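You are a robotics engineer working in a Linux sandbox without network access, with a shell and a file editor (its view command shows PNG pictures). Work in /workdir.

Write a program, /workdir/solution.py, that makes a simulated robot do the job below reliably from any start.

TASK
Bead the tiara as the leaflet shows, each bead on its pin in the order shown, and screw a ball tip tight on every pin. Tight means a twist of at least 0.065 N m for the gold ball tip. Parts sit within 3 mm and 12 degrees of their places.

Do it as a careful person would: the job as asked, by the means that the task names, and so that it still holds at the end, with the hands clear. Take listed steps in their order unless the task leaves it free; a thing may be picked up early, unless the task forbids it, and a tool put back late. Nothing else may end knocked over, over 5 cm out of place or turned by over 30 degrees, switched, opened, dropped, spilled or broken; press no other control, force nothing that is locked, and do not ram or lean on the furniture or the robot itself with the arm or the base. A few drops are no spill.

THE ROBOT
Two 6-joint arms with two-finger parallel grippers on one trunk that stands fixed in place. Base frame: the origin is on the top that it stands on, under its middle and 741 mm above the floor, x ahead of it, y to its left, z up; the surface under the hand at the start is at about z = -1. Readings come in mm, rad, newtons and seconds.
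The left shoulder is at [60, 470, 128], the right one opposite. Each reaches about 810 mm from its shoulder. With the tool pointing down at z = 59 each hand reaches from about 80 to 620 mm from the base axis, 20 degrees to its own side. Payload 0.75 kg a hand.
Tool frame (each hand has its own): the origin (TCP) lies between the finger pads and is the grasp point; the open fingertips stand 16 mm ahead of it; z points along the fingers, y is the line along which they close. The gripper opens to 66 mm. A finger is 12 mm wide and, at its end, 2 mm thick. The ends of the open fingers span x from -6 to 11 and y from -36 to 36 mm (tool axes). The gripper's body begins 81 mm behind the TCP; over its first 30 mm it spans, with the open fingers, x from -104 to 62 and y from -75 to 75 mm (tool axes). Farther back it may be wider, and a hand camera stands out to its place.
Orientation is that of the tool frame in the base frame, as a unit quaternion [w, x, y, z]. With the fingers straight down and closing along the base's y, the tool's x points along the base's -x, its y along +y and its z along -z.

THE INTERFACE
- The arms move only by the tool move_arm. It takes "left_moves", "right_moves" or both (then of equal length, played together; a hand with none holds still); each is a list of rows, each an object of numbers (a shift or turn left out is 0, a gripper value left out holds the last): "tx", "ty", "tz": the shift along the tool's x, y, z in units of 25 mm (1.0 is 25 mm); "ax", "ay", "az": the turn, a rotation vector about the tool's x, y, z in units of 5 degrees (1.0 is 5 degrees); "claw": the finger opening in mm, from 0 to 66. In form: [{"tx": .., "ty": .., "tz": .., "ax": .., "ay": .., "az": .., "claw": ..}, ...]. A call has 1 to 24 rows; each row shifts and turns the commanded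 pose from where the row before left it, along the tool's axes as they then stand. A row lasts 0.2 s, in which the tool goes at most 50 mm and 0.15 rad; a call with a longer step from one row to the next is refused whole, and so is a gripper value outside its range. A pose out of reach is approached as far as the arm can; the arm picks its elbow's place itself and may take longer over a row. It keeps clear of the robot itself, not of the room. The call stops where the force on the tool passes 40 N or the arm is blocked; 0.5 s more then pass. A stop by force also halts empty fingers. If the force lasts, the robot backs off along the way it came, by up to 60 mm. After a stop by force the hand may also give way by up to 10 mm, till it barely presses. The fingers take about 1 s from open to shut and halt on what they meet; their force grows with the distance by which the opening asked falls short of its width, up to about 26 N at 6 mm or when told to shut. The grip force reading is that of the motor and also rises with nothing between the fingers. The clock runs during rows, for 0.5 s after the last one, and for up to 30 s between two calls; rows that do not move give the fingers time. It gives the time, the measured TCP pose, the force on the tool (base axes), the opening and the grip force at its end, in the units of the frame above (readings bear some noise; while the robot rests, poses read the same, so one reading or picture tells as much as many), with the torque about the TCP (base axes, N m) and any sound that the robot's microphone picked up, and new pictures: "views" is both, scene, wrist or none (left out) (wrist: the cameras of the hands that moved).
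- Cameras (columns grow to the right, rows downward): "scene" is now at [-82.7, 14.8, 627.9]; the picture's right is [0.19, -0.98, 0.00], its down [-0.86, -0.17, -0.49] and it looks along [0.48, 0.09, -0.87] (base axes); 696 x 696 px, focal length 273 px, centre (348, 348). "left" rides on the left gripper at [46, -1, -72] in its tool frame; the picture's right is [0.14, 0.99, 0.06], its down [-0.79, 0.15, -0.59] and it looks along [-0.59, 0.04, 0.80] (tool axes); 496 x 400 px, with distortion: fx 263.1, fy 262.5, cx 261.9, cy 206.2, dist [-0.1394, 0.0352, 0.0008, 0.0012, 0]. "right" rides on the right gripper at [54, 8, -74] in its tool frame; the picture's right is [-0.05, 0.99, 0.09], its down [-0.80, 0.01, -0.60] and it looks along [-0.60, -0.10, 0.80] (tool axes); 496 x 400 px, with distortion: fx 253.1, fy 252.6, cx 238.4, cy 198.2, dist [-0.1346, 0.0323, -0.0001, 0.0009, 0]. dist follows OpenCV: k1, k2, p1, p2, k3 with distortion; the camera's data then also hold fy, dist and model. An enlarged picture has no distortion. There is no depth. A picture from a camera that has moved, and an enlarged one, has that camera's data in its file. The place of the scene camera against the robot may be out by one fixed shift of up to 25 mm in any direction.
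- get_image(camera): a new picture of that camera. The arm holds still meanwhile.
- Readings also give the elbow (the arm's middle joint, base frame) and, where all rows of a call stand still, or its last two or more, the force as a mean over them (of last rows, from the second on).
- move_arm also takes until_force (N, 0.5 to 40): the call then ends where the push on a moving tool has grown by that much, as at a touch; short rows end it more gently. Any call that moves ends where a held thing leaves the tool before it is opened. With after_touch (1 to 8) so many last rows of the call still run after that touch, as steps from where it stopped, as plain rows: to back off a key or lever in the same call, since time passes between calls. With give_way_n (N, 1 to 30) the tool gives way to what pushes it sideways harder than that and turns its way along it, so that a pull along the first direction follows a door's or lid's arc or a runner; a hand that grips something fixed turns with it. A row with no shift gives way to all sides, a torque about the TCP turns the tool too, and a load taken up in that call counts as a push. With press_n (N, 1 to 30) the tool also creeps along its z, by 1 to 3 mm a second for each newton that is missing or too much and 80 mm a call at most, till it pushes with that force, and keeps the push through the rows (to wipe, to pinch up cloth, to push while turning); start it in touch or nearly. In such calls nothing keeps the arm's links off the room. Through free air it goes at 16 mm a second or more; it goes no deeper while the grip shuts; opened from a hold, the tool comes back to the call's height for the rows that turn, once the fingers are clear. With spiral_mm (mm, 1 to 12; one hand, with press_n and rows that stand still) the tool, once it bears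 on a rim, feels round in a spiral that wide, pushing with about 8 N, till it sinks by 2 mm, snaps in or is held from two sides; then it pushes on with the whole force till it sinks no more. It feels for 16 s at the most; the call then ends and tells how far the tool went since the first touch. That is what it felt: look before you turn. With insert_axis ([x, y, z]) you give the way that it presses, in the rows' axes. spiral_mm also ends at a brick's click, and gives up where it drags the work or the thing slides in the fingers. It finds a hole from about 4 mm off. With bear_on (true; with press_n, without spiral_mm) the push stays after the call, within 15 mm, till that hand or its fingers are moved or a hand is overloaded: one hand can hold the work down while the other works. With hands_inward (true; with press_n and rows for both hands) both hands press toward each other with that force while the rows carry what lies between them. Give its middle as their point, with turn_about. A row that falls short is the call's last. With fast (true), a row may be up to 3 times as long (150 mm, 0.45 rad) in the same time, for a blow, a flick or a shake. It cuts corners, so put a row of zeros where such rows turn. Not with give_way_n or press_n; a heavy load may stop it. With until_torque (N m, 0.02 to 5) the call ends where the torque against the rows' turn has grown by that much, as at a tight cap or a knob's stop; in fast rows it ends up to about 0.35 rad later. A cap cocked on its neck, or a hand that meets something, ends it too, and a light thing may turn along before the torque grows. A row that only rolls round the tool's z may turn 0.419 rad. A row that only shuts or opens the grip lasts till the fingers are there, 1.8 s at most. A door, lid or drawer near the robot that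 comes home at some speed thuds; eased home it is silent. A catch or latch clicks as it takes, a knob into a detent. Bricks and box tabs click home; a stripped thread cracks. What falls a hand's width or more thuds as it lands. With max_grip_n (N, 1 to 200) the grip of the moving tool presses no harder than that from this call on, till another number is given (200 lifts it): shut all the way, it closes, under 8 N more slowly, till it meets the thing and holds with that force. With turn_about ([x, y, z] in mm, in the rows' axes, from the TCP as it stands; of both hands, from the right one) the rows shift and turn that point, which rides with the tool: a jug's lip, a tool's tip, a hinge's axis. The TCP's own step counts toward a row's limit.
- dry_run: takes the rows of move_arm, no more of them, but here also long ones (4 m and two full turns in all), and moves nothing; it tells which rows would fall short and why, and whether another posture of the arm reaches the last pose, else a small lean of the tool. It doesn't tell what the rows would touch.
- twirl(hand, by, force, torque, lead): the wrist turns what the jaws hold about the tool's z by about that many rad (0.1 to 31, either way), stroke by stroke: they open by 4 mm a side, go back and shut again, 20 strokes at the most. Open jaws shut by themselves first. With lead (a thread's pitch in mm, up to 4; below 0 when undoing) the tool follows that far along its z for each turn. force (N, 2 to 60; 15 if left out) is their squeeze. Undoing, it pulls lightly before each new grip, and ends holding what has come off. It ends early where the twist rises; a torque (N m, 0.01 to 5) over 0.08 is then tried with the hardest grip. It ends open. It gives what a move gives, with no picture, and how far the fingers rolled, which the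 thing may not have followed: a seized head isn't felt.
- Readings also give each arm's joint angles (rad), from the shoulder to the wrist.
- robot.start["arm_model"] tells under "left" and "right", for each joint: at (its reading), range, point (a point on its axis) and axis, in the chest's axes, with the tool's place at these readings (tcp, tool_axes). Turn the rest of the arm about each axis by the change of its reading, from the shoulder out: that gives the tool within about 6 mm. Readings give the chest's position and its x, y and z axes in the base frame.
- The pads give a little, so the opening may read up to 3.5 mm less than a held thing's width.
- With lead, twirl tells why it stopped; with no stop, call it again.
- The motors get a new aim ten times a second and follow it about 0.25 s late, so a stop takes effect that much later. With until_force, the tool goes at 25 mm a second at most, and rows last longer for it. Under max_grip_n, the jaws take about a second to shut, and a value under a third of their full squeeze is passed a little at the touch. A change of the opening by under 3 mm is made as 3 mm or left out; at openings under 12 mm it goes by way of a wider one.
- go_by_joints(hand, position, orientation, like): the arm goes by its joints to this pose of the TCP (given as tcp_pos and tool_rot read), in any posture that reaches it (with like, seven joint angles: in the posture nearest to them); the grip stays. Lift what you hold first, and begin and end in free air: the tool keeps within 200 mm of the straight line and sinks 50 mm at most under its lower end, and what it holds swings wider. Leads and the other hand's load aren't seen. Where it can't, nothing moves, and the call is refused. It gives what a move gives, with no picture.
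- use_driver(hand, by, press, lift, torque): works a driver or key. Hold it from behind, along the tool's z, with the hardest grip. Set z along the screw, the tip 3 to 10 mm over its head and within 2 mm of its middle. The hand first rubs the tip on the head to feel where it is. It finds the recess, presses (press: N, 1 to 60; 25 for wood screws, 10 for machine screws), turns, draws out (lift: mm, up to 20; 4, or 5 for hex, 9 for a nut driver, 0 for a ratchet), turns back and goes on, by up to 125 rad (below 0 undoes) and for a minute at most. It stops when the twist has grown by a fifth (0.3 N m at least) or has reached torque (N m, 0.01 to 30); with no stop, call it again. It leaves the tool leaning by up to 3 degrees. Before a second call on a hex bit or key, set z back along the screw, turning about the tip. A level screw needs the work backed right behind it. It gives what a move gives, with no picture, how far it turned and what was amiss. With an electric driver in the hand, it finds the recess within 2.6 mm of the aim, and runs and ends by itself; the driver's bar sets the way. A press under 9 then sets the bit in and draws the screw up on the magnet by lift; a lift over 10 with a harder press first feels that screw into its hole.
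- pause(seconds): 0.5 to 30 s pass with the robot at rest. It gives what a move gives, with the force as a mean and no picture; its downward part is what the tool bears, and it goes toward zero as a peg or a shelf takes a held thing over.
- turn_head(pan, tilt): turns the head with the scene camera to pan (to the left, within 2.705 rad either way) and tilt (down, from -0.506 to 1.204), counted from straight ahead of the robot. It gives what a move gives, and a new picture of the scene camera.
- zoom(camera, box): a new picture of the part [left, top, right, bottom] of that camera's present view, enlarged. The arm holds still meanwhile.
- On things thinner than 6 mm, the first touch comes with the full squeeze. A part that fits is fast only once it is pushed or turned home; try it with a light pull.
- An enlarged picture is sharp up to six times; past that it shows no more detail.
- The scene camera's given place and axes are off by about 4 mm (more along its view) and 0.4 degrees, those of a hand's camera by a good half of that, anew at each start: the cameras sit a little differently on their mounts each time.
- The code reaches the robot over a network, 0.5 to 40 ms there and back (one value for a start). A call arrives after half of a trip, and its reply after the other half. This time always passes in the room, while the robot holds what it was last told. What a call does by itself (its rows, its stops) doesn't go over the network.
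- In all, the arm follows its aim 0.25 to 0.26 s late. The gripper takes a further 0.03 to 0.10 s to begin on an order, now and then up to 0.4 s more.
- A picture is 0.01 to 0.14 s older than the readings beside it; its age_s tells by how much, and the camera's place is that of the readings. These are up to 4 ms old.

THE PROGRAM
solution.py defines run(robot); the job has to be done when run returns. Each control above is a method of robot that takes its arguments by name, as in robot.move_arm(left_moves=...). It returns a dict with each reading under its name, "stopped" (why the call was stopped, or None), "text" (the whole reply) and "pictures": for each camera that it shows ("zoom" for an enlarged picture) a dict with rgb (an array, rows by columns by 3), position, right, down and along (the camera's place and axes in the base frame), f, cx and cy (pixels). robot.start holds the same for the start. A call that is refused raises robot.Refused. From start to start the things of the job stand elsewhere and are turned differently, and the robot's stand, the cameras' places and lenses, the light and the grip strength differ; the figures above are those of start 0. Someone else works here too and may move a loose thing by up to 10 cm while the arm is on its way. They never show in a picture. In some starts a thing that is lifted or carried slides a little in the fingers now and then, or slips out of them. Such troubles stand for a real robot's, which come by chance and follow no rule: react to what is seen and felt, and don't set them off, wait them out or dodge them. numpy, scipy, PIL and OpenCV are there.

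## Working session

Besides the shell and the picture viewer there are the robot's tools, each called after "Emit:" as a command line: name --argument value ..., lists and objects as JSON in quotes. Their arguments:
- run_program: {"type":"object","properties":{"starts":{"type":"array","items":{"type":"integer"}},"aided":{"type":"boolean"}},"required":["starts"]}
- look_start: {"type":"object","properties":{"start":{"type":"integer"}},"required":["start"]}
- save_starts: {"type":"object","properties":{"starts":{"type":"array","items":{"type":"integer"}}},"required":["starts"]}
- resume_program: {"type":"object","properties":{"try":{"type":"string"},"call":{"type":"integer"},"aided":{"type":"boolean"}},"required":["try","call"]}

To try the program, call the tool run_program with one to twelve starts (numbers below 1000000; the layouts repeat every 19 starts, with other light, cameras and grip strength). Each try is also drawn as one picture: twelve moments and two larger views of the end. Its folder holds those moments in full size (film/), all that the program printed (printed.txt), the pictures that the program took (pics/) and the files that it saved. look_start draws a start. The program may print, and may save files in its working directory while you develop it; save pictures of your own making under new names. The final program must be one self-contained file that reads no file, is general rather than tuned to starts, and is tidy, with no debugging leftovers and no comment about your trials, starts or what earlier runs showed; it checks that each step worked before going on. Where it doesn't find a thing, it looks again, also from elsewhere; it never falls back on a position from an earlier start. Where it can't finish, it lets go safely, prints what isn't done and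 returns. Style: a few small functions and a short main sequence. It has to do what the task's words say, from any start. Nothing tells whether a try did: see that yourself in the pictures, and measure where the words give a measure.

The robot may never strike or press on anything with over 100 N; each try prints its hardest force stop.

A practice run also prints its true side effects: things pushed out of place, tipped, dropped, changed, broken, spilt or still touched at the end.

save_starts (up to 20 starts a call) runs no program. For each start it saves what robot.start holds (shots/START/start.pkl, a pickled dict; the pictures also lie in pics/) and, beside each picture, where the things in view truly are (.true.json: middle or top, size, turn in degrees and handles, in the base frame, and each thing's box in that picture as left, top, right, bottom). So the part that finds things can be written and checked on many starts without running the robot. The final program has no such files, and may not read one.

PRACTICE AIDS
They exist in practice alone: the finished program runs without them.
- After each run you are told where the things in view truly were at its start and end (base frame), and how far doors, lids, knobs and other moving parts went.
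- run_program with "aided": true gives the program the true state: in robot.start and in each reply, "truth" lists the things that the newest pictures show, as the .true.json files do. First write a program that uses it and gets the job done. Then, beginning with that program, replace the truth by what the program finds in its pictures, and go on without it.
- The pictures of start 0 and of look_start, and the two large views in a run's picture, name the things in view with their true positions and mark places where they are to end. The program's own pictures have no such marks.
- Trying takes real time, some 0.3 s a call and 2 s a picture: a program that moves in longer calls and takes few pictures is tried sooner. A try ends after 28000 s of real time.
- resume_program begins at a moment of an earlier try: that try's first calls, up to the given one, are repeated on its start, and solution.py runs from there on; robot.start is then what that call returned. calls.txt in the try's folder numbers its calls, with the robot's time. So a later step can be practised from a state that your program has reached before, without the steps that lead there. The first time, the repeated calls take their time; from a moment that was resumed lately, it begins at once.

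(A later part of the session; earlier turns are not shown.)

```bash
cd /workdir; cat dbg.py log.py e5.py res.sh ty.py ed.py
```

```text
# ---- development only
import pickle, time, os, sys
TRUTH = [None]; CALLS = [0]
np.set_printoptions(precision=2, suppress=True, linewidth=170)
_N = [0]
def _save(view, tag, **k):
    n = f"v{_N[0]:03d}_{tag}"; _N[0] += 1; view.name = n
    pic = dict(view.pic); cv2.imwrite(n + ".png", pic.pop("rgb")[:, :, ::-1])
    pic.update(k, cam=(view.camera.p, view.camera.R), hidden=np.packbits(view.hidden > 0)); pickle.dump(pic, open(n + ".pkl", "wb"))
_vi = View.__init__
def _vinit(self, picture, camera): _vi(self, picture, camera); self.pic = picture
View.__init__ = _vinit
_look = Arm.look
def _lk(self, point, radius):
    v = _look(self, point, radius)
    _save(v, self.side[0] + '_' + sys._getframe(1).f_code.co_name, q=self.q, side=self.side, opening=self.opening, tool=(self.tool.p, self.tool.R), eye=(self.eye.p, self.eye.R), point=point, grey=self.grey,
          held=self.held and (self.held.kind.name, self.held.pose.p, self.held.pose.R), truth=TRUTH[0], caller=sys._getframe(1).f_code.co_name, tiara=(CELL.tiara.pose.p, CELL.tiara.pose.R, CELL.tiara.size, [[k.name for k in p.stack] for p in CELL.tiara.pins]))
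    return v
Arm.look = _lk
_ci = Cell.__init__
def _cinit(self, robot):
    global CELL
    CELL = self; _ci(self, robot)
Cell.__init__ = _cinit
_ov = Cell.overlook
def _over(self, point, radius):
    v = _ov(self, point, radius); _save(v, "s", point=point); return v
Cell.overlook = _over
def state(c):
    return dict(tiara=(c.tiara.pose.p.tolist(), rotvec(c.tiara.pose.R).tolist(), float(c.tiara.size)), leaflet=(c.bench.leaflet.pose.p.tolist(), rotvec(c.bench.leaflet.pose.R).tolist()),
                arms=[((a.nominal.at - a.chain.at).tolist(), a.eye.p.tolist(), rotvec(a.eye.R).tolist(), a.grey.tolist()) for a in c.arms])
def restore(c, s):
    P = lambda p, r: Pose(p, turn(r))
    c.tiara.pose, c.tiara.size, c.bench.leaflet.pose = P(*s["tiara"][:2]), s["tiara"][2], P(*s["leaflet"])
    c.bench.kit = c.bench.home = c.tiara.pose
    for a, (o, p, r, g) in zip(c.arms, s["arms"]): a.chain, a.eye, a.grey = Chain(c.robot.start, a.side, np.array(o)), P(p, r), np.array(g)
def resumed(robot, startfile, statefile):
    now = robot.start; s = pickle.load(open(startfile, 'rb')); s.update({k: v for k, v in now.items() if k != 'pictures'}); robot.start = s
    c = Cell(robot); restore(c, pickle.load(open(statefile, 'rb'))); c.kinds = {name: Kind(name, c.tiara.size) for name in KINDS}
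    return c
def show(arm,tag):
    r=arm.reply; s=arm.side; print(tag,'tool',arm.tool.p,'roll',round(arm.q[5],2),'open',arm.opening,'grip',r[s+'_grip_force'],'F',r[s+'_contact_force'],'T',r[s+'_torque'],'t',r['time'])
def extra(r): return ' | '.join(l for l in r['text'].split('\n') if not l.startswith(('left_','right_','chest','head','time')))


def L(*a):
    with open('log.txt', 'a') as f: _print(f"[{CALLS[0]} v{_N[0]-1} {time.time()-T0:.0f}s]", *a, file=f)
_print = print
def print(*a, **k):
    _print(f"[{CALLS[0]}]", *a, **k); L('!!', *a); SETBACKS.append(a)
    if SETBACKS.count(a) > 2: raise SystemExit('same setback thrice')
SETBACKS = []
T0 = time.time()
def hook_robot(robot):
    def wrap(name):
        f = getattr(robot, name)
        def g(**k):
            CALLS[0] += 1; r = f(**k)
            if name == 'zoom': TRUTH[0] = r.get('truth')
            if name == 'move_arm':
                e = extra(r)
                if r['stopped'] and 'torque grew' not in r['stopped'] or any(w in e for w in ('reach', 'short', 'sound', 'thud', 'click', 'crack')): L('   reply:', e[:260])
            return r
        return g
    class R:
        start, Refused = robot.start, robot.Refused
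    for n in ('zoom', 'move_arm', 'turn_head', 'pause'): setattr(R, n, staticmethod(wrap(n)))
    return R
def true_of(name, p):
    ts = [t for t in TRUTH[0] or [] if t['name'].endswith(name) and length(np.subtract(t['centre'], p)) < 30]
    t = min(ts, key=lambda t: length(np.subtract(t['centre'], p)), default=None)
    return t and f"true{np.subtract(t['centre'], p).round(1)} tilt {t.get('tilt')} yaw {t['yaw']}"
def azel(a): return f"lean {np.degrees(angle(a, UP)):.0f} az {np.degrees(np.arctan2(a[1], a[0])):.0f}"
def W(name, after, before=None):
    f = globals()[name]
    def g(*a, **k):
        b = before(*a, **k) if before else None
        r = f(*a, **k); after(r, b, *a, **k); return r
    globals()[name] = g
_learn = Part.learn
def _ln(self, view, pixel):
    r = _learn(self, view, pixel)
    if r:
        L('  learn', self.kind.name[:4], f"{FIT[0]:.2f}", self.pose.p.round(1), azel(self.pose.axis), f"lead {self.lead:.2f}", true_of(self.kind.name, self.pose.p))
    else: L('  NO FIT', f"{FIT[0]:.2f}")
    return r
Part.learn = _ln
W('watch', lambda r, b, cell, arm, part: r or L('  NOT SEEN', part.kind.name, part.pose.p, true_of(part.kind.name, part.pose.p)))
W('plan', lambda r, b, cell, part, pin: L(' plan', r[0].side, f"tilt {tilt_of(r[1].R[2]):.0f} phi {tilt_of(Held(part, r[1]).pose.axis):.0f} open {r[2]:.0f}", 'direct' if r[3] else 'stage', 'CROSS' * bool(Held(part, r[1]).crosswise)))
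W('take', lambda r, b, cell, arm, *a: L(' take', r, r and (arm.held.pose.p.round(1), arm.opening, arm.reply[arm.side + '_grip_force'])))
W('follow_held', lambda r, b, arm, view: L(f"  held {FIT[0]:.2f}", arm.held.pose.p.round(1), 'moved', (arm.held.pose.p - b).round(1), azel(arm.tool.R @ arm.held.pose.axis), true_of(arm.held.kind.name, arm.tool(arm.held.pose.p))), lambda arm, view: arm.held.pose.p)
W('follow_tiara', lambda r, b, cell, view: L(f"  tiara {FIT[0]:.2f} moved", (cell.tiara.pose.p - b.p).round(1), f"{np.degrees(rotvec(cell.tiara.pose.R @ b.R.T)[2]):.1f}", true_of('band', cell.tiara.pose(np.array([-15, 0, 46]) * cell.tiara.size))), lambda cell, view: cell.tiara.pose)
W('set_down', lambda r, b, cell, arm: L(' set down', cell.bench.loose[-1].pose.p.round(1), azel(arm.tool.R @ b.pose.axis)), lambda cell, arm: arm.held)
W('enter', lambda r, b, cell, arm, pin, nudge: L('  enter', nudge, 'misses', *[m.round(1) for m in MISS[-3:]], 'F', arm.reply[arm.side + '_contact_force']))
W('slide_home', lambda r, b, cell, arm, pin, m: L('  slide', r, *[m.round(1) for m in MISS[-2:]], 'F', arm.reply[arm.side + '_contact_force']))
W('start_thread', lambda r, b, cell, arm, pin, m: L('  start', r, 'off', (b(arm.held.pose.p) - cell.tiara.seat(pin, len(pin.stack), arm.held.kind)).round(1) @ np.eye(3)), lambda cell, arm, pin, m: arm.tool)
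W('sight_top', lambda r, b, cell, arm, pin: L('  top', None if r is None else ((r - cell.tiara.seat(pin, len(pin.stack) - 1)).round(1), 'in tool', arm.tool.inverse()(r).round(1)), f"{FIT[0]:.2f}", true_of(pin.stack[-1].name, cell.tiara.seat(pin, len(pin.stack) - 1))))
W('follow_bead', lambda r, b, cell, arm, pin, view: L(f"  bead {FIT[0]:.2f} moved", (cell.tiara.end(pin) - b).round(1)), lambda cell, arm, pin, view: cell.tiara.end(pin))
W('follow_thread', lambda r, b, cell, pin, view: L(f"  thread {r} th {LASTFIT[0]:.2f} moved", (cell.tiara.end(pin) - b).round(1), true_of('band', cell.tiara.pose(np.array([-15, 0, 46]) * cell.tiara.size))), lambda cell, pin, view: cell.tiara.end(pin))
W('sight_gap', lambda r, b, cell, arm, pin: L(f'  gap {r:.1f}', arm.tool.p.round(1), 'F', arm.reply[arm.side + '_contact_force'], true_of('band', cell.tiara.pose(np.array([-15, 0, 46]) * cell.tiara.size))))
W('tighten', lambda r, b, cell, pin: (lambda arm: (arm.look(cell.tiara.end(pin), 60), L('  tight', true_of('tip', cell.tiara.end(pin)))))(min(cell.arms, key=lambda arm: length(arm.tool.p - cell.tiara.end(pin)))))
W('descend', lambda r, b, cell, arm, pose: L('  down', MISS[-1].round(1), 'F', arm.reply[arm.side + '_contact_force']))
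LASTFIT = [0]; _vf = View.fit
def _vfit(*a):
    r = _vf(*a); LASTFIT[0] = r[1]; return r
View.fit = _vfit
W('do_step', lambda *a: None, lambda cell, pin, kind: (L('STEP', kind.name, pin.name), pickle.dump(dict(state(cell), stacks=[[k.name for k in p.stack] for p in cell.tiara.pins], head=(cell.head.p, cell.head.R), lens=cell.lens, grey=cell.grey, kit=(cell.bench.kit.p, cell.bench.kit.R),
  loose=[(p.kind.name, p.pose.p) for p in cell.bench.loose], aims=[a.aim for a in cell.arms], step=(pin.name, kind.name)), open(f'step{CALLS[0]}.pkl', 'wb'))))
MISS, FIT = [], [0]
_best = best
def best(fits):
    r = _best(fits); FIT[0] = r[1]; return r
_glide = Arm.glide
def _gl(self, goal, *a, **k):
    _glide(self, goal, *a, **k); MISS.append(self.tool.p - goal.p)
Arm.glide = _gl
_roll = Arm.roll
def _rl(self, by, **k):
    p = self.tool.p; r = _roll(self, by, **k)
    if by > 0: L(f"  stroke {np.degrees(r[0]):.0f}/{np.degrees(by):.0f}", 'STOP' * r[1], 'drift', (self.tool.p - p).round(1), 'w', self.opening, 'F', self.reply[self.side + '_contact_force'], 'T', self.reply[self.side + '_torque'][2])
    return r
Arm.roll = _rl
_survey = Cell.survey
def _sur(self):
    _survey(self); pickle.dump(state(self), open('state.pkl', 'wb')); L('survey', [(p.kind.name[:4], *p.pose.p.round().astype(int).tolist()) for p in self.bench.loose])
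Cell.survey = _sur
_cal = Cell.calibrate
def _cl(self):
    _cal(self); L('calibrated', self.tiara.pose.p, round(self.tiara.size, 3), *[np.degrees(a.nominal.at - a.chain.at).round(1) for a in self.arms])
Cell.calibrate = _cl
_run = run
def run(robot):
    pickle.dump(robot.start, open('start.pkl', 'wb')); _run(hook_robot(robot)); L('END')


def run(robot):
    pickle.dump(robot.start, open('start.pkl', 'wb')); cell = Cell(hook_robot(robot)); cell.get_ready(); T = cell.tiara
    pin, kind = T.pins[0], cell.kinds['ball tip']; do_step(cell, pin, cell.kinds['blue bead'])
    globals()['finish'] = lambda *a: None; do_step(cell, pin, kind)
    arm = min(cell.arms, key=lambda a: length(a.tool.p - T.end(pin))); R = turn(np.cross(arm.tool.axis, -UP)) @ arm.tool.R @ turn([0, 0, 1.6]); S = dict(y=None, total=74, w=0)
    def yaw():
        arm.look(T.end(pin), 70); t = {t['name'].split()[-1]: t for t in sorted(TRUTH[0], key=lambda t: -length(t['centre'] - T.end(pin)))}
        y = t['tip']['yaw'] - t['band']['yaw']; d = 0 if S['y'] is None else (S['y'] - y + 180) % 360 - 180; S['y'] = y; S['total'] += d; S['z'] = t['tip']['centre'][2] - t['band']['centre'][2]
        pin.sunk = min(PITCH * (S['total'] - 74) / 360, 9); return d
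    def trial(th, by=1.0):
        straddle(cell, arm, pin, R); arm.grip(0); S['w'] = arm.opening; S['F'] = arm.reply[arm.side + '_grip_force']; S['d'] = arm.tool.inverse()(T.seat(pin, 1))[2]
        a, stop = arm.roll(by, until_torque=th); arm.grip(span(kind)); arm.roll(-a)
        return yaw(), np.degrees(a), stop
    SCREW_GRIP[2] = 6; straddle(cell, arm, pin, R); yaw(); th, out, stalls = 0.02, [], 0
    for _ in range(45):
        d, a, stop = trial(th, 2.0 if S['total'] < 500 else 1.0); out.append(f"{S['total']:.0f}" + f"(S{th:.3f})" * stop + f"[slip {a - d:.0f}]" * int(a - d > 12)); th += 0.015 * stop; stalls += a - d > 30
        if stalls > 1: break
    _print('ramp', S, *out)
    for depth in (9.3, 8, 7, 6, 5, 4, 2.5):
        SCREW_GRIP[2] = 6
        for _ in range(5 if depth > 9 else 2): trial(3, -1.4)
        SCREW_GRIP[2] = depth; start = S['total']; straddle(cell, arm, pin, R); arm.glide(Pose(T.seat(pin, 1) - R @ SCREW_GRIP, R))
        for _ in range(14):
            if trial(3)[0] < 15: break
        _print(depth, f"({S['d']:.1f}) from {start:.0f} stall {S['total']:.0f} w {S['w']} z {S['z']}", end=' | ')
#!/bin/bash
# res.sh run call [nsteps]: build a solution that goes on from a step's beginning
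d=$(python3 /workdir/rd.py $1)
cat > /workdir/e4.py <<X


def run(robot):
    f = '$d/step$2.pkl'; s = pickle.load(open(f, 'rb')); CALLS[0] = $2
    robot = hook_robot(robot); cell = resumed(robot, '$d/start.pkl', f); pickle.dump(robot.start, open('start.pkl', 'wb')); pickle.dump(s, open('state.pkl', 'wb'))
    cell.bench.kit, cell.head, cell.lens, cell.grey = Pose(*s['kit']), Pose(*s['head']), s['lens'], s['grey']
    cell.bench.home = cell.bench.kit
    for pin, st in zip(cell.tiara.pins, s['stacks']): pin.stack = [cell.kinds[n] for n in st]
    for a, aim in zip(cell.arms, s['aims']): a.aim = aim
    cell.bench.loose = [Part(cell.kinds[n], p) for n, p in s['loose']]
    for name, kind in STEPS[STEPS.index(s['step']):][:${3:-99}]:
        do_step(cell, next(pin for pin in cell.tiara.pins if pin.name == name), cell.kinds[kind])
    let_go(cell); L('END')
X
/workdir/b.sh dbg.py log.py e4.py
# true turn of each tip from engagement: after first stop / at the end
import glob,re,sys,pickle,numpy as np
for d in sorted(glob.glob('/workdir/runs/'+sys.argv[1]+'*')):
    V={int(f.split('/')[-1][1:4]):f for f in glob.glob(d+'/v???_[lr]*.pkl')}; P={n:pickle.load(open(f,'rb')) for n,f in V.items() if n>60}
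    def yaw(n,pt):
        T=P[n]['truth'] or []; t=[t for t in T if t['name'].endswith('tip') and np.linalg.norm(np.subtract(t['centre'],pt))<14]; b=[t for t in T if t['name'].endswith('band')]
        return t[0]['yaw']-b[0]['yaw'] if t and b else None
    tips=[]
    for l in open(d+'/log.txt'):
        if 'STEP ball' in l: tips.append([])
        m=re.search(r'v(\d+) .*stroke (-?\d+)/(\d+) (STOP)?',l)
        if m: tips[-1].append((int(m[1]),int(m[2]),bool(m[4])))
        if 'start False' in l: tips[-1]=[]
    out=[]
    for t in tips:
        if len(t)<3: continue
        pt=P[t[-1][0]]['point']; y0=yaw(t[0][0]+1,pt); k=[i for i,s in enumerate(t) if s[2]][0]; hand=sum(s[1] for s in t[1:k+1])
        ys=[yaw(t[k+1][0],pt)]+[y for y in (yaw(n,pt) for n in sorted(P) if n>t[-1][0]) if y is not None][:1]
        out.append('/'.join('?' if y is None or y0 is None else f"{t[0][1]+hand+((y0-y-hand+180)%360-180):.0f}" for y in ys))
    print(d[-7:],' | '.join(out))
def sub(f,a,b):
    f='/workdir/'+f; s=open(f).read(); assert s.count(a)==1,(f,a,s.count(a)); open(f,'w').write(s.replace(a,b))
def between(f,a,b,new):
    f='/workdir/'+f; s=open(f).read(); i=s.index(a); j=s.index(b,i) if b else len(s); open(f,'w').write(s[:i]+new+s[j:])
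```

```bash
cd /workdir; for d in runs/057*; do echo $d; cat $d/printed.txt | cut -c1-1500; echo; done; for d in runs/054* runs/055* runs/056*; do echo $d; cat $d/printed.txt | cut -c1-220 | head -40; done
```

```text
runs/057_start1912
ramp {'y': 237.0, 'total': 1211.0, 'w': 11.6, 'z': 0.0, 'F': 21.4, 'd': np.float64(6.668066836232121)} 188 296 411 520 576 633 688 743 800 864 914 960 1016 1074 1103(S0.020) 1160 1172(S0.035)[slip 15] 1196(S0.050) 1199(S0.065)[slip 28] 1211(S0.080)[slip 31] 1211[slip 57]
9.3 (10.1) from 824 stall 1187 w 12.2 z 0.0 | 8 (7.7) from 1029 stall 1192 w 11.9 z 0.0 | 7 (7.1) from 1064 stall 1192 w 12.2 z 0.0 | 6 (6.2) from 1058 stall 1202 w 11.9 z 0.0 | 5 (4.2) from 1142 stall 1213 w 11.9 z 0.0 | 4 (3.9) from 1059 stall 1161 w 11.9 z 0.0 | 2.5 (1.7) from 1005 stall 1160 w 11.9 z 0.0 | 

runs/057_start1923
ramp {'y': 203.0, 'total': 1028.0, 'w': 12.8, 'z': 0.0, 'F': 33.1, 'd': np.float64(6.2316336239598655)} 190 299 413 523 579 640 692 747 805 864 916 920(S0.020) 943(S0.035) 960(S0.050) 966(S0.065)[slip 13] 968(S0.080)[slip 20] 974(S0.095)[slip 24] 982(S0.110) 981(S0.125)[slip 13] 985(S0.140)[slip 12] 1000[slip 41] 1011(S0.155) 1014(S0.170)[slip 22] 1017(S0.185)[slip 27] 1022(S0.200)[slip 30] 1028(S0.215)[slip 33]
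9.3 (8.8) from 648 stall 974 w 13.2 z 0.0 | 8 (8.1) from 836 stall 972 w 13.2 z 0.0 | 7 (7.1) from 824 stall 1007 w 12.8 z 0.0 | 6 (6.1) from 884 stall 1013 w 13.2 z 0.0 | 5 (4.6) from 887 stall 940 w 13.2 z 0.0 | 4 (3.8) from 779 stall 974 w 12.8 z 0.0 | 2.5 (2.4) from 827 stall 924 w 12.8 z 0.0 | 

runs/054_start1912
[1, 0, 9.3] 12.2 21.1 [-0.01, 0.06, 0.02, 0.02, 0.01, 0.06, 0.09, 0.08, 0.11] (10.0, -92.0, [249.0, 82.0]) (8.0, -92.0, [249.0, 83.0])
[1, 0, 9.3] 12.2 21.1 [-0.03, 0.16, 0.07, 0.04, 0.02, 0.03, 0.14, 0.1, 0.11] (8.0, -92.0, [249.0, 83.0]) (7.0, -92.0, [249.0, 83.0])
[3.3, 0, 9.3] 12.2 20.8 [0.02, 0.1, 0.07, 0.04, 0.02, 0.06, 0.11, 0.07, 0.1] (7.0, -92.0, [249.0, 83.0]) (6.0, -92.0, [249.0, 83.0])
[1, 0, 6] 11.9 20.8 [-0.01, 0.03, 0.04, 0.1, 0.05, 0.06, 0.0, 0.02, 0.05] (7.0, -92.0, [249.0, 83.0]) (-12.0, -92.0, [249.0, 83.0])
[1, 0, 3] 12.9 20.9 [0.01, 0.03, 0.04, 0.1, 0.08, 0.1, 0.05, 0.09, 0.05] (-12.0, -92.0, [249.0, 82.0]) (-17.0, -92.0, [249.0, 82.0])
[1, 0, 11.5] 11.9 20.9 [-0.03, 0.04, 0.1, 0.12, 0.12, 0.07, 0.03, 0.04, -0.02] (-16.0, -91.0, [248.0, 82.0]) (-18.0, -92.0, [249.0, 83.0])
free [0.04, 0.02, -0.04, 0.04, -0.06, 0.02, 0.01, 0.03]
runs/055_start1912
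free 0.02:54 0.02:54 0.03:54 0.04:54 0.05:54 0.06:54 0.07:54 (10.0, -92.0, [249.0, 82.0])
[1, 0, 9.3] 0.06:32S 0.07:54 0.085:53 0.1:54 0.12:53 0.14:53 0.17:53 (6.0, -92.0, [249.0, 83.0])
[1, 0, 7.5] 0.06:33S 0.07:34S 0.085:54 0.1:53 0.12:54 0.14:53 0.17:53 (-16.0, -92.0, [250.0, 83.0])
[1, 0, 6] 0.06:31S 0.07:54 0.085:32S 0.1:33S 0.12:54 0.14:54 0.17:53 (-109.0, -91.0, [250.0, 82.0])
[1, 0, 4.5] 0.06:34S 0.07:31S 0.085:36S 0.1:42S 0.12:54 0.14:53 0.17:53 (126.0, -92.0, [249.0, 83.0])
runs/056_start1912
0.085:54>-41 0.085:53>-94 0.085:54>-149 0.085:47S>170 0.1:10S>161 0.1:54>161 0.1:48S>128 0.11:5S>123 0.11:8S>119 0.12:54>109 0.12:54>105 0.5:54>106 0.5:54>106 0.5:54>105 0.5:54>105 0.5:54>105 0.5:54>105 0.12:54>105 0.11:
fingers rolled: 0.297 | strokes: 2 | stopped: the twist at the wrist rose to the torque asked for
(106.0, -92.0, [249.0, 83.0])
```

```bash
cd /workdir; cat sim.py | head -60; grep -n "stroke\|top \|STEP ball\|!!" runs/053_start1912/log.txt | sed -n '12,70p' | cut -c1-200
```

```text
from data import *
import dev, io, contextlib
G=dev.__dict__
def kname(n): return {'gold ball tip':'ball tip'}.get(n, ' '.join(n.split()[-2:]))
def world(n):
    T,V,tr,shift,sh=setup(n)
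    if not any('band' in t['name'] for t in tr):
        d=[np.array(t['centre'])-T.pose(np.array(p)*T.size) for t in tr for k,p in (('yellow',[-41,-236,6.5]),('green',[-101,236,8])) if k in t['name']]
        if d:
            d=np.mean(d,0)*[1,1,0]; T.pose=T.pose.moved(d); V['mid'].camera=V['mid'].camera.moved(d)
        else: print('no fix for',n)
    r=FakeRobot(f'/workdir/shots/{n}/start.pkl'); c=Cell(r)
    c.tiara.pose,c.tiara.size=T.pose,T.size; c.bench.kit=c.bench.home=T.pose; c.kinds={k:Kind(k,T.size) for k in KINDS}
    c.find_leaflet(V['mid']); parts=[]
    for t in tr:
        k=kname(t['name'])
        if k in KINDS:
            p=Part(c.kinds[k],t['centre']); R=np.array(t['axes']).T if 'axes' in t else None
            tilt=np.radians(t.get('tilt',0) or 0); az=t['yaw']
            ax=R[:,2] if R is not None else level(az-90)*np.sin(tilt)+UP*np.cos(tilt)
            if p.kind.is_bead and ax[2]<0: ax=-ax
            if ax[2]<.99: p.pose.R=standing(ax)
            dz=p.pose.p[2]-p.kind.depth(ax)-T.pose.p[2]; p.pose.p[2]=T.pose.p[2]+min((0,-11.5*T.size,12*T.size),key=lambda z:abs(z-dz))+p.kind.depth(ax); parts.append(p)
    c.bench.loose=parts
    for a in c.arms: a.q=a.aim=a.park
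    return c
def mixed(seed):
    rng=np.random.default_rng(seed); c=world(seed%19); T=c.tiara; f='pics/kitparts.pkl'
    if not os.path.exists(f):
        pts=[]
        for n in range(19):
            w=world(n); pts+=[(p.kind.name,w.tiara.pose.inverse()(p.pose.p)/w.tiara.size,p.pose.axis[2]) for p in w.bench.loose if p.kind.name[0] not in 'gy']
        pickle.dump(pts,open(f,'wb'))
    pts=pickle.load(open(f,'rb')); done=[p for p in c.bench.loose if p.kind.name[0] in 'gy']
    for p in [p for p in c.bench.loose if p not in done]:
        while True:
            xy=T.pose(pts[rng.integers(len(pts))][1]*T.size*[1,rng.choice([1,-1]),1]+rng.normal(0,4,3)); az=rng.choice([q[2] for q in pts if q[0]==p.kind.name]); ax=level(rng.uniform(0,360))*np.sqrt(max(1-az**2,0))+UP*az
            xy=c.bench.floor(xy)+UP*p.kind.depth(ax); o=c.bench.slabs(xy)[0]
            if c.bench.is_open(xy) and xy[0]>20 and not 0<o[1]<p.kind.reach and o[2]>16 and all(length((xy-q.pose.p)[:2])>30 for q in done) and c.bench.gaps(xy[None],c.bench.MOUNTS)[4,0]>p.kind.reach and length(c.bench.MOUNTS[1::2,:2]-xy[:2]).min()>140 and length(xy[:2])>70: break
        p.pose=Pose(xy,standing(ax) if az<.99 else np.eye(3)); done.append(p)
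    return c
LOG=[]
def f_follow(s,path,speed=200,opening=None,touching=False):
    s.q=s.aim=path[-1]
    if opening is not None: s.opening=opening
def f_grip(s,o): s.opening=o if o else CUR[0].radius*2-1
def f_roll(s,by,**k): s.q=s.q+np.eye(6)[5]*by*s.chain.sense; return by,False
CUR=[None]
Arm.follow=f_follow; Arm.grip=f_grip; Arm.roll=f_roll; Arm.look=lambda *a:None
def f_watch(c,a,p): p.sightings.append(0); p.lead=p.likeness=1; CUR[0]=p.kind; return True
G['watch']=f_watch; G['follow_held']=lambda *a:1; G['follow_bead']=G['follow_thread']=G['follow_tiara']=lambda *a:1; G['sight_top']=lambda c,a,pin:c.tiara.seat(pin,len(pin.stack)-1)
G["SURVEY"]=Cell.survey; Cell.survey=lambda s:None
def f_start(c,a,pin,m): return True
G['start_thread']=f_start
def f_tighten(c,pin):
    k,seat=pin.stack[-1],c.tiara.seat(pin,len(pin.stack)-1); a=min(c.arms,key=lambda a:length(a.tool.p-seat)); LOG.append(f"arc{np.degrees(G['strokes'](c,a,pin,seat,k)[0][2]):.0f}")
G['tighten']=f_tighten
_take=G['take']
def f_take(c,a,p,pose,o):
    (cl,m)=a.cloud(o); gap=(c.bench.gaps(pose(cl),c.bench.columns(p))-m).min(1); gap=np.sort(gap)[:2]; gap=gap[0] if gap[0]<0 else gap[1]
153:[346 v87 918s]   stroke 60/60  drift [-2.4 -0.1 -1.9] w 11.6 F [-2.7, 3.0, 10.2] T 0.01
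159:[354 v90 941s]   top (array([-0.6,  0.3,  0. ]), 'in tool', array([1.4, 3.5, 5.5])) 0.79 true[ 3.8  4.2 -0.8] tilt 0 yaw 68.0
160:[359 v90 957s]   stroke 60/60  drift [-1.4 -0.5 -0. ] w 11.9 F [-3.3, 4.7, 0.9] T -0.04
161:[362 v91 962s]   top (array([ 0.8, -0.5,  0. ]), 'in tool', array([ 2.2,  0.4, 10.3])) 0.78 true[ 5.4  2.9 -0.6] tilt 0 yaw 15.0
162:[367 v91 975s]   stroke 60/60  drift [-1.5  0.   0.1] w 12.2 F [-3.1, 5.3, 0.1] T 0.04
163:[370 v92 980s]   top (array([ 0.1, -0. ,  0. ]), 'in tool', array([ 2.7,  1.2, 10.1])) 0.80 true[ 4.7  3.4 -0.5] tilt 0 yaw -45.0
164:[374 v92 995s]   stroke 59/60  drift [-0.2  0.1 -0.2] w 11.9 F [0.4, -4.0, 2.2] T 0.04
165:[377 v93 1000s]   top (array([-0.1, -0.2,  0. ]), 'in tool', array([-0.5, -0.1,  8.6])) 0.80 true[ 4.5  3.4 -0.4] tilt 0 yaw -104.0
166:[381 v93 1013s]   stroke 59/60  drift [-1.6  0.5  0.3] w 11.9 F [-3.5, 4.9, 0.6] T 0.01
167:[384 v94 1018s]   top (array([-0.1,  0.3,  0. ]), 'in tool', array([2.4, 1.3, 9.5])) 0.82 true[ 4.6  3.6 -0.2] tilt 0 yaw -163.0
168:[388 v94 1031s]   stroke 59/60  drift [-1.2  0.5  0. ] w 12.2 F [0.9, -3.1, 0.8] T 0.02
169:[391 v95 1036s]   top (array([ 0.3, -0.2,  0. ]), 'in tool', array([0.6, 1.2, 9. ])) 0.81 true[ 4.7  3.2 -0.1] tilt 0 yaw 138.0
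170:[393 v95 1050s]   stroke 59/60  drift [-0.3 -0.2 -0.1] w 11.9 F [1.3, -4.5, 0.3] T 0.05
171:[396 v96 1055s]   top (array([-0.6, -0.8,  0. ]), 'in tool', array([0.2, 0.2, 8.9])) 0.80 true[ 3.4  3.4 -1. ] tilt 0 yaw 79.0
172:[398 v96 1068s]   stroke 59/60  drift [-0.4  0.3 -0.3] w 11.9 F [1.7, -4.7, 0.9] T 0.02
173:[401 v97 1074s]   top (array([0.1, 0.3, 0. ]), 'in tool', array([-0.5,  0.4,  8.9])) 0.81 true[ 5.   4.2 -0.9] tilt 0 yaw 20.0
174:[404 v97 1085s]   stroke 59/60  drift [-1.2  0.4  0.1] w 12.2 F [-2.8, 5.0, 0.5] T 0.01
175:[407 v98 1093s]   top (array([0.3, 0.5, 0. ]), 'in tool', array([ 1.5,  1.1, 10.3])) 0.79 true[ 4.8  3.9 -0.7] tilt 0 yaw -38.0
176:[411 v98 1106s]   stroke 60/60  drift [-0.3 -0.2 -0. ] w 12.2 F [-4.0, 5.6, 0.4] T -0.03
177:[414 v99 1111s]   top (array([-0.3, -0.6,  0. ]), 'in tool', array([ 2.4, -1.1, 10.4])) 0.81 true[ 3.5  3.5 -0.6] tilt 0 yaw -97.0
178:[418 v99 1124s]   stroke 60/60  drift [-1.8  0.3  0. ] w 11.9 F [-3.2, 4.6, 1.8] T 0.0
179:[421 v100 1129s]   top (array([0.2, 0.2, 0. ]), 'in tool', array([ 2.2,  1.7, 11.3])) 0.79 true[ 4.9  4.1 -0.5] tilt 0 yaw -157.0
180:[424 v100 1142s]   stroke 59/60  drift [-2.1 -0.3 -0.3] w 11.9 F [-4.8, 5.3, 4.6] T 0.01
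181:[427 v101 1148s]   top (array([-0.3, -0.2,  0. ]), 'in tool', array([ 1.3, -0.7,  8.6])) 0.80 true[ 3.7  3.9 -0.3] tilt 0 yaw 155.0
182:[429 v101 1158s]   stroke 59/60  drift [-2.   0.3 -0.1] w 12.2 F [-2.9, 3.8, 1.2] T 0.06
183:[432 v102 1164s]   top (array([0.6, 0.6, 0. ]), 'in tool', array([0.6, 0.6, 8.7])) 0.79 true[ 5.   4.1 -0.2] tilt 0 yaw 95.0
184:[434 v102 1175s]   stroke 59/60  drift [-0.8 -0.2 -0.2] w 12.2 F [-2.8, 1.7, 8.7] T 0.0
185:[437 v103 1180s]   top (array([-0.3, -0.4,  0. ]), 'in tool', array([ 0.5, -0.2,  8.5])) 0.80 true[ 4.4  3.4 -0.1] tilt 0 yaw 36.0
186:[439 v103 1190s]   stroke 59/60  drift [-1.1  0.1 -0.1] w 11.9 F [-1.6, 1.4, 0.9] T 0.04
187:[442 v104 1195s]   top (array([0.2, 0.1, 0. ]), 'in tool', array([0.6, 0.2, 8.7])) 0.80 true[ 4.7  3.9 -0.9] tilt 0 yaw -23.0
188:[444 v104 1205s]   stroke 59/60  drift [-2.2  0.1 -0.1] w 11.9 F [-3.5, 4.2, 3.0] T 0.05
189:[447 v105 1212s]   top (array([-0. ,  0.2,  0. ]), 'in tool', array([1.1, 0.5, 8.5])) 0.80 true[ 4.5  3.7 -0.8] tilt 0 yaw -77.0
190:[449 v105 1223s]   stroke 59/60  drift [-1.2  0.3 -0.1] w 12.2 F [-2.6, 3.3, 6.3] T 0.02
191:[452 v106 1229s]   top (array([-0.2, -0.4,  0. ]), 'in tool', array([0.6, 0. , 8.3])) 0.81 true[ 4.5  3.5 -0.8] tilt 0 yaw -136.0
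192:[454 v106 1241s]   stroke 59/60  drift [-1.   0.1 -0.2] w 11.9 F [-3.3, 4.0, 2.7] T 0.01
193:[457 v107 1250s]   top (array([0.1, 0.3, 0. ]), 'in tool', array([0.4, 0.7, 8.3])) 0.82 true[ 4.7  4.  -0.8] tilt 0 yaw 164.0
194:[459 v107 1263s]   stroke 59/60  drift [-0.4  0.4 -0.1] w 11.9 F [-1.3, 3.6, 0.6] T -0.01
195:[462 v108 1271s]   top (array([-0.1,  0.3,  0. ]), 'in tool', array([1.1, 0.4, 8.1])) 0.83 true[ 4.6  3.7 -0.8] tilt 0 yaw 106.0
196:[464 v108 1281s]   stroke 59/60  drift [-1.2  0.1 -0.1] w 12.2 F [-2.9, 4.5, 1.8] T 0.06
197:[467 v109 1286s]   top (array([ 0.2, -0.1,  0. ]), 'in tool', array([0.4, 1.1, 8.1])) 0.83 true[ 4.8  3.4 -0.8] tilt 0 yaw 47.0
198:[470 v109 1299s]   stroke 59/60  drift [-1.7  0.2  0.2] w 11.9 F [-1.9, 2.4, 0.7] T 0.03
199:[473 v110 1305s]   top (array([1.5, 2.4, 0. ]), 'in tool', array([3.4, 2.5, 9.2])) 0.83 true[ 5.5  5.5 -0.8] tilt 0 yaw 17.0
200:[477 v110 1322s]   stroke 59/60  drift [-2.1 -0.2 -0.2] w 12.2 F [0.6, -1.8, -0.4] T 0.01
201:[480 v111 1328s]   top (array([0.1, 1.3, 0. ]), 'in tool', array([ 0.7, -0.9,  9.7])) 0.82 true[ 5.   5.1 -0.8] tilt 0 yaw 12.0
202:[482 v111 1341s]   stroke 59/60  drift [-1.8 -1.   0. ] w 12.2 F [-0.3, -1.3, 0.2] T 0.01
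203:[485 v112 1346s]   top (array([0.5, 0.1, 0. ]), 'in tool', array([ 0.3, -1.1,  9.7])) 0.82 true[ 5.   3.8 -0.8] tilt 0 yaw 12.0
204:[488 v112 1359s]   stroke 35/60 STOP drift [-1.4 -0.3  0.2] w 11.9 F [-0.2, 0.7, -0.2] T -0.06
205:[491 v113 1365s]   top (array([-0.9,  0.4,  0. ]), 'in tool', array([1.5, 1. , 9.1])) 0.82 true[ 3.5  3.6 -0.8] tilt 0 yaw 11.0
206:[493 v113 1379s]   stroke 59/60  drift [-1.9 -0.6 -0.2] w 12.2 F [-0.6, 1.5, 0.1] T 0.06
207:[496 v114 1384s]   top (array([-0.2, -0.3,  0. ]), 'in tool', array([1. , 1.7, 9.2])) 0.81 true[ 4.3  3.2 -0.8] tilt 0 yaw 11.0
208:[500 v114 1396s]   stroke 32/60 STOP drift [-1.1 -0.6  0.1] w 11.9 F [-0.8, 0.8, -0.5] T 0.02
209:[503 v115 1400s]   top (array([ 0.1, -0.2,  0. ]), 'in tool', array([1.3, 0.8, 9.4])) 0.83 true[ 4.6  3.6 -0.8] tilt 0 yaw 11.0
210:[505 v115 1415s]   stroke 59/60  drift [-1.7 -0.5 -0.1] w 12.2 F [0.1, -1.2, -0.4] T 0.02
211:[508 v116 1420s]   top (array([-0. ,  0.2,  0. ]), 'in tool', array([0.8, 1.7, 9.4])) 0.83 true[ 4.4  3.8 -0.8] tilt 0 yaw 10.0
212:[511 v116 1436s]   stroke 59/60  drift [-1.4 -1.  -0.1] w 12.2 F [-0.8, 0.9, 1.1] T 0.04
213:[514 v117 1443s]   top (array([ 0.4, -0.4,  0. ]), 'in tool', array([0.6, 0.2, 9.6])) 0.81 true[ 4.4  3.6 -0.8] tilt 0 yaw 10.0
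214:[516 v117 1458s]   stroke 59/60  drift [-2.3 -1.6  0. ] w 12.2 F [-2.0, 0.8, -0.9] T 0.06
215:[518 v117 1461s] !! ball tip for the left inner pin: the ball tip of the left inner pin does not get tight
217:[529 v125 1482s]   top (array([-0.2,  0.5, -0. ]), 'in tool', array([-3. ,  0.9, 69.9])) 0.85 true[ 4.   3.  -0.8] tilt 0 yaw 10.0
```

```bash
cd /workdir; grep -h "STOP" runs/04*/log.txt runs/05*/log.txt runs/03[5-9]*/log.txt 2>/dev/null | sed -E 's/.*stroke (-?[0-9]+)\/.*/\1/' | sort -n | uniq -c | head -40 | tr '\n' ';'; echo; grep -h "left the tool" -B3 -A1 runs/053_start191*/log.txt | cut -c1-230 | head -40; sed -n 60,100p sim.py; for n in 0 1 2 3 4 5 6 7 8 9; do :; done; grep -h " take True" runs/04[3-9]*/log.txt runs/05*/log.txt | sed -E 's/.*, ([0-9.]+)\)$/\1/' | awk '{printf "%d\n",$1}' | sort -n | uniq -c | tr '\n' ';'
```

```text
      2 2;      5 3;     17 4;     32 5;     22 6;     21 7;     16 8;     10 9;     10 10;     12 11;     11 12;      8 13;      9 14;     15 15;      7 16;      9 17;     14 18;     15 19;      9 20;     15 21;     11 22;     10 23;      6 24;     10 25;     11 26;     12 27;      9 28;      9 29;      7 30;     15 31;      9 32;      9 33;     12 34;     12 35;      8 36;      4 37;      4 38;      6 39;      2 40;      3 41;
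[793 v177 2261s]   top (array([-0.5, -0.4, -0. ]), 'in tool', array([-0.6, -0.9, 10.3])) 0.82 true[ 4.6  2.9 -0.1] tilt 0 yaw 30.0
[798 v177 2291s]   stroke 165/270 STOP drift [ 0.  -1.9  0.9] w 12.2 F [0.6, -1.8, -0.5] T -0.04
[801 v178 2296s]   top (array([-0.4, -0.4, -0. ]), 'in tool', array([ 0. , -0.1,  8.6])) 0.80 true[ 4.1  3.3 -0.1] tilt 0 yaw 1.0
[806 v178 2319s]    reply: left joints allow a turn about the tool's z of: [4.014, -2.094] | stopped in row 7 (left hand): the held thing left the tool; the commanded pose is now the measured one
[806 v178 2319s] !! ball tip for the right outer pin: the left arm was stopped in row 7 (left hand): the held thing left the tool; the commanded pose is now the measured one
[816 v185 2337s] survey [('yell', 262, -178, 11), ('ball', 358, 142, 11), ('gree', 196, 261, 13), ('ball', 381, 163, 11)]
--
[822 v188 2349s]   top (array([-0.2, -0.1, -0. ]), 'in tool', array([ 1.7, -0.3,  9.3])) 0.72 true[ 6.2  2.6 -0.1] tilt 0 yaw 6.0
[824 v188 2361s]   stroke 21/270 STOP drift [-3.1  0.7 -0.1] w 11.6 F [-0.4, -1.7, -0.2] T -0.04
[827 v189 2365s]   top (array([-0.4,  1.1, -0. ]), 'in tool', array([3.7, 2. , 6.2])) 0.73 true[ 5.4  2.7 -0.1] tilt 0 yaw 6.0
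[830 v189 2386s]    reply: right joints allow a turn about the tool's z of: [4.014, -1.92] | stopped in row 7 (right hand): the held thing left the tool; the commanded pose is now the measured one
[830 v189 2386s] !! ball tip for the right outer pin: the right arm was stopped in row 7 (right hand): the held thing left the tool; the commanded pose is now the measured one
[840 v196 2404s] survey [('yell', 262, -178, 11), ('ball', 358, 142, 11), ('gree', 196, 262, 13), ('ball', 381, 163, 11)]
[842 v197 2409s]   top (array([-6.3,  3.1, -0. ]), 'in tool', array([ 3.9,  7.2, 64.8])) 0.79 true[-1.2  4.6 -0.1] tilt 0 yaw 0.0
[844 v198 2414s]   top (array([-7. ,  2.5,  0. ]), 'in tool', array([-2.7, -1.6, 30.5])) 0.85 true[-1.2  4.6 -0.1] tilt 0 yaw 0.0
[848 v199 2418s]   top (array([ 0.2,  0.1, -0. ]), 'in tool', array([2.8, 0.4, 7.7])) 0.77 true[ 5.8  2.1 -0.1] tilt 0 yaw 0.0
[851 v199 2440s]    reply: right joints allow a turn about the tool's z of: [3.142, -2.793] | stopped in row 8 (right hand): the held thing left the tool; the commanded pose is now the measured one
[851 v199 2440s] !! ball tip for the right outer pin: the right arm was stopped in row 8 (right hand): the held thing left the tool; the commanded pose is now the measured one
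[861 v206 2458s] survey [('yell', 263, -171, 11), ('ball', 359, 149, 11), ('gree', 197, 270, 13), ('ball', 390, 167, 0)]
--
[877 v210 2491s]   top (array([ 1. , -0.7, -0. ]), 'in tool', array([2.2, 0.2, 6.6])) 0.77 true[ 6.4  1.9 -0.1] tilt 0 yaw 0.0
[882 v210 2510s]   stroke 51/270 STOP drift [ 3.5 -1.5 -1. ] w 11.2 F [0.4, 0.2, 4.4] T -0.02
[885 v211 2515s]   top (array([-1. ,  0.8,  0. ]), 'in tool', array([-1.8, -1.8,  9.5])) 0.72 true[ 4.4  2.6 -0.1] tilt 0 yaw -1.0
[890 v211 2542s]    reply: right joints allow a turn about the tool's z of: [3.316, -2.618] | stopped in row 8 (right hand): the held thing left the tool; the commanded pose is now the measured one
[890 v211 2542s] !! ball tip for the right outer pin: the right arm was stopped in row 8 (right hand): the held thing left the tool; the commanded pose is now the measured one
[900 v218 2559s] survey [('yell', 264, -162, 11), ('ball', 359, 156, 11), ('gree', 199, 277, 13), ('ball', 384, 165, 11)]
--
[1079 v260 3222s]   top (array([ 0.7, -0.2, -0. ]), 'in tool', array([ 0.3, -0.2, 10.3])) 0.66 true[ 5.3  3.1 -2.1] tilt 0 yaw 101.0
[1081 v260 3247s]   stroke 122/270 STOP drift [-0.1 -0.7  0.1] w 11.9 F [0.2, -2.8, -0.2] T -0.02
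[1084 v261 3252s]   top (array([ 0.1, -1.1, -0. ]), 'in tool', array([ 0.6, -0.3, 10.4])) 0.68 true[ 4.5  2.3 -2.1] tilt 0 yaw 101.0
[1086 v261 3272s]    reply: left joints allow a turn about the tool's z of: [3.491, -2.443] | stopped in row 7 (left hand): the held thing left the tool; the commanded pose is now the measured one
[1086 v261 3272s] !! ball tip for the centre pin: the left arm was stopped in row 7 (left hand): the held thing left the tool; the commanded pose is now the measured one
[1096 v268 3292s] survey [('yell', 263, -160, 11), ('gree', 197, 280, 13)]
[1098 v269 3296s]   top (array([ 0.6, -3.9,  0. ]), 'in tool', array([-6.7,  2.3, 70.6])) 0.66 true[ 5.4 -1.6 -2.1] tilt 0 yaw 104.0
[1100 v270 3302s]   top (array([ 0.7, -4.8,  0. ]), 'in tool', array([ 4.1,  1.3, 31.6])) 0.75 true[ 5.4 -1.6 -2.1] tilt 0 yaw 104.0
[1104 v271 3306s]   top (array([ 0.2, -0.3, -0. ]), 'in tool', array([0.8, 0.1, 8.6])) 0.66 true[ 4.7  3.2 -2.1] tilt 0 yaw 104.0
[1106 v271 3327s]    reply: left joints allow a turn about the tool's z of: [3.142, -2.793] | stopped in row 8 (left hand): the held thing left the tool; the commanded pose is now the measured one
[1106 v271 3327s] !! ball tip for the centre pin: the left arm was stopped in row 8 (left hand): the held thing left the tool; the commanded pose is now the measured one
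[1116 v278 3346s] survey [('yell', 267, -163, 11), ('gree', 199, 276, 13)]
--
    (cl,m)=a.cloud(o); gap=(c.bench.gaps(pose(cl),c.bench.columns(p))-m).min(1); gap=np.sort(gap)[:2]; gap=gap[0] if gap[0]<0 else gap[1]
    r=_take(c,a,p,pose,o); LOG.append(f"{a.side[0].upper()}{'X' if a.held.crosswise else ''}{tilt_of(a.held.pose.axis):.0f}({gap:.0f}{'n' if o<2*p.kind.radius+8 else ''})"); return r
G['take']=f_take
_sd=G['set_down']
def f_sd(c,a):
    h=a.held; hp=h.pose; _rise=a.rise; ax=[]
    def rise(x): ax.append((a.tool*hp).axis); _rise(x)
    a.rise=rise; _sd(c,a); p=c.bench.loose[-1]; del a.rise; lean=np.degrees(angle(ax[0],UP)); LOG.append(f"down[{p.pose.p[0]:.0f},{p.pose.p[1]:.0f},{p.pose.p[2]-c.tiara.pose.p[2]:.0f};{lean:.0f}]")
    if lean>25: p.pose.R=standing(ax[0])
G['set_down']=f_sd
_sf=Bench.route
def f_route(s,arm,goal):
    p=_sf(s,arm,goal)
    if p is None or sys._getframe(1).f_code.co_name=='can_go': return p
    sf=s.shortfall(arm,[arm.q]+p)
    if sf>0 or len(p)>3: LOG.append(f'<sf{sf:.0f},{len(p)}>')
    return p
Bench.route=f_route
if __name__=='__main__':
  for n in map(int,sys.argv[1:]):
    c=world(n) if n<19 else mixed(n); t0=time.time(); print('== layout',n,c.tiara.pose.p,round(c.tiara.size,2),len(c.bench.loose),len(c.bench.clearings(c.arms,None)))
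    out=[]
    for name,k in STEPS:
        pin=next(p for p in c.tiara.pins if p.name==name); LOG.clear(); t1=time.time()
        try:
            G['mount'](c,G['fetch'](c,c.kinds[k],pin),pin); G['finish'](c,pin)
        except Setback as e:
            LOG.append('!!!!! '+str(e))
            for a in c.arms: a.held=None; a.q=a.park
        out.append(f"{k[:4]}:{' '.join(LOG)}"+(f" {time.time()-t1:.0f}s" if time.time()-t1>8 else ''))
    print(' | '.join(out)); print('time',round(time.time()-t0),flush=True)
     19 20;     56 21;     33 22;     15 23;      6 24;     14 25;      6 26;     20 27;     11 28;      9 30;      7 31;     58 32;     71 33;
```

```bash
cd /workdir; ls runs/057_start1912/*.pkl | grep -v "/v[0-9]"; grep -n "STOP\|STEP\|calibrated" runs/057_start1912/log.txt | cut -c1-160; tail -3 runs/057_start1912/log.txt | cut -c1-160; grep -A3 "STOP" runs/057_start1912/log.txt | tail -5 | cut -c1-200; cat rd.py; sed -n '228,240p' runs/057_start1912/calls.txt | cut -c1-150
```

```text
runs/057_start1912/start.pkl
runs/057_start1912/state.pkl
runs/057_start1912/step52.pkl
runs/057_start1912/step93.pkl
1:[44 v17 123s] calibrated [295.76  43.33   4.55] 0.933 [-1.5 -0.2  0.1  4.7  1.2 -4. ] [-0.   0.1  0.3 -1.4  1.8  1.3]
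3:[52 v24 141s] STEP blue bead left outer
24:[93 v33 243s] STEP ball tip left outer
71:[226 v70 602s]   stroke 23/57 STOP drift [-0.6 -0.8  0.4] w 11.6 F [-1.7, 2.7, 7.7] T -0.02
75:[238 v74 634s]   stroke 27/57 STOP drift [-0.4 -0.6 -0. ] w 11.9 F [-0.7, 0.3, -1.0] T -0.06
77:[244 v76 650s]   stroke 24/57 STOP drift [ 0.1 -0.4  0. ] w 11.6 F [-0.3, -1.5, 0.8] T -0.07
79:[250 v78 666s]   stroke 31/57 STOP drift [0.3 0.1 0. ] w 11.6 F [0.0, 0.7, 0.1] T -0.01
81:[257 v80 687s]   stroke 43/57 STOP drift [-0.7 -0.8 -0.1] w 11.6 F [-0.6, -0.4, -0.6] T 0.02
[631 v185 1579s]   stroke 57/57  drift [-2.2 -1.4 -0.1] w 12.2 F [-0.7, -0.9, 1.5] T 0.08
[635 v187 1585s]   top (array([ 0. , -0.1,  0. ]), 'in tool', array([4.2, 0.1, 3.7])) 0.81 true[ 3.6  3.4 -0.1] tilt 0 yaw -164.0
[640 v187 1599s]   stroke 57/57  drift [-1.2 -1.3 -0.1] w 11.9 F [-1.7, 2.2, -0.5] T 0.03
[254 v80 671s]   top (array([0.4, 0.5, 0. ]), 'in tool', array([0.4, 0.9, 7.1])) 0.78 true[3.9 3.9 0. ] tilt 0 yaw 158.0
[257 v80 687s]   stroke 43/57 STOP drift [-0.7 -0.8 -0.1] w 11.6 F [-0.6, -0.4, -0.6] T 0.02
[261 v82 692s]   top (array([-0. ,  0.1,  0. ]), 'in tool', array([0.3, 1.1, 5.9])) 0.79 true[3.5 3.3 0.1] tilt 0 yaw 146.0
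[264 v82 704s]   stroke 57/57  drift [-0.1 -1.   0. ] w 11.9 F [-1.0, 0.1, 0.1] T 0.1
[268 v84 709s]   top (array([-0.2, -0.1,  0. ]), 'in tool', array([1.1, 0. , 6.7])) 0.79 true[3.5 3.3 0.1] tilt 0 yaw 145.0
import glob,sys
def rd(r):
    a=str(r).split('.'); return glob.glob(f"/workdir/runs/{int(a[0]):03d}_start{a[1] if a[1:] else '*'}")[0]
if __name__=='__main__': print(rd(sys.argv[1]))
228 345.9 s move_arm
229 345.9 s zoom
230 346.0 s zoom
231 347.2 s move_arm
232 348.6 s move_arm
233 349.5 s move_arm
234 350.9 s move_arm
235 350.9 s zoom
236 351.0 s zoom
237 352.0 s move_arm
238 353.3 s move_arm
239 354.2 s move_arm
240 355.3 s move_arm
```

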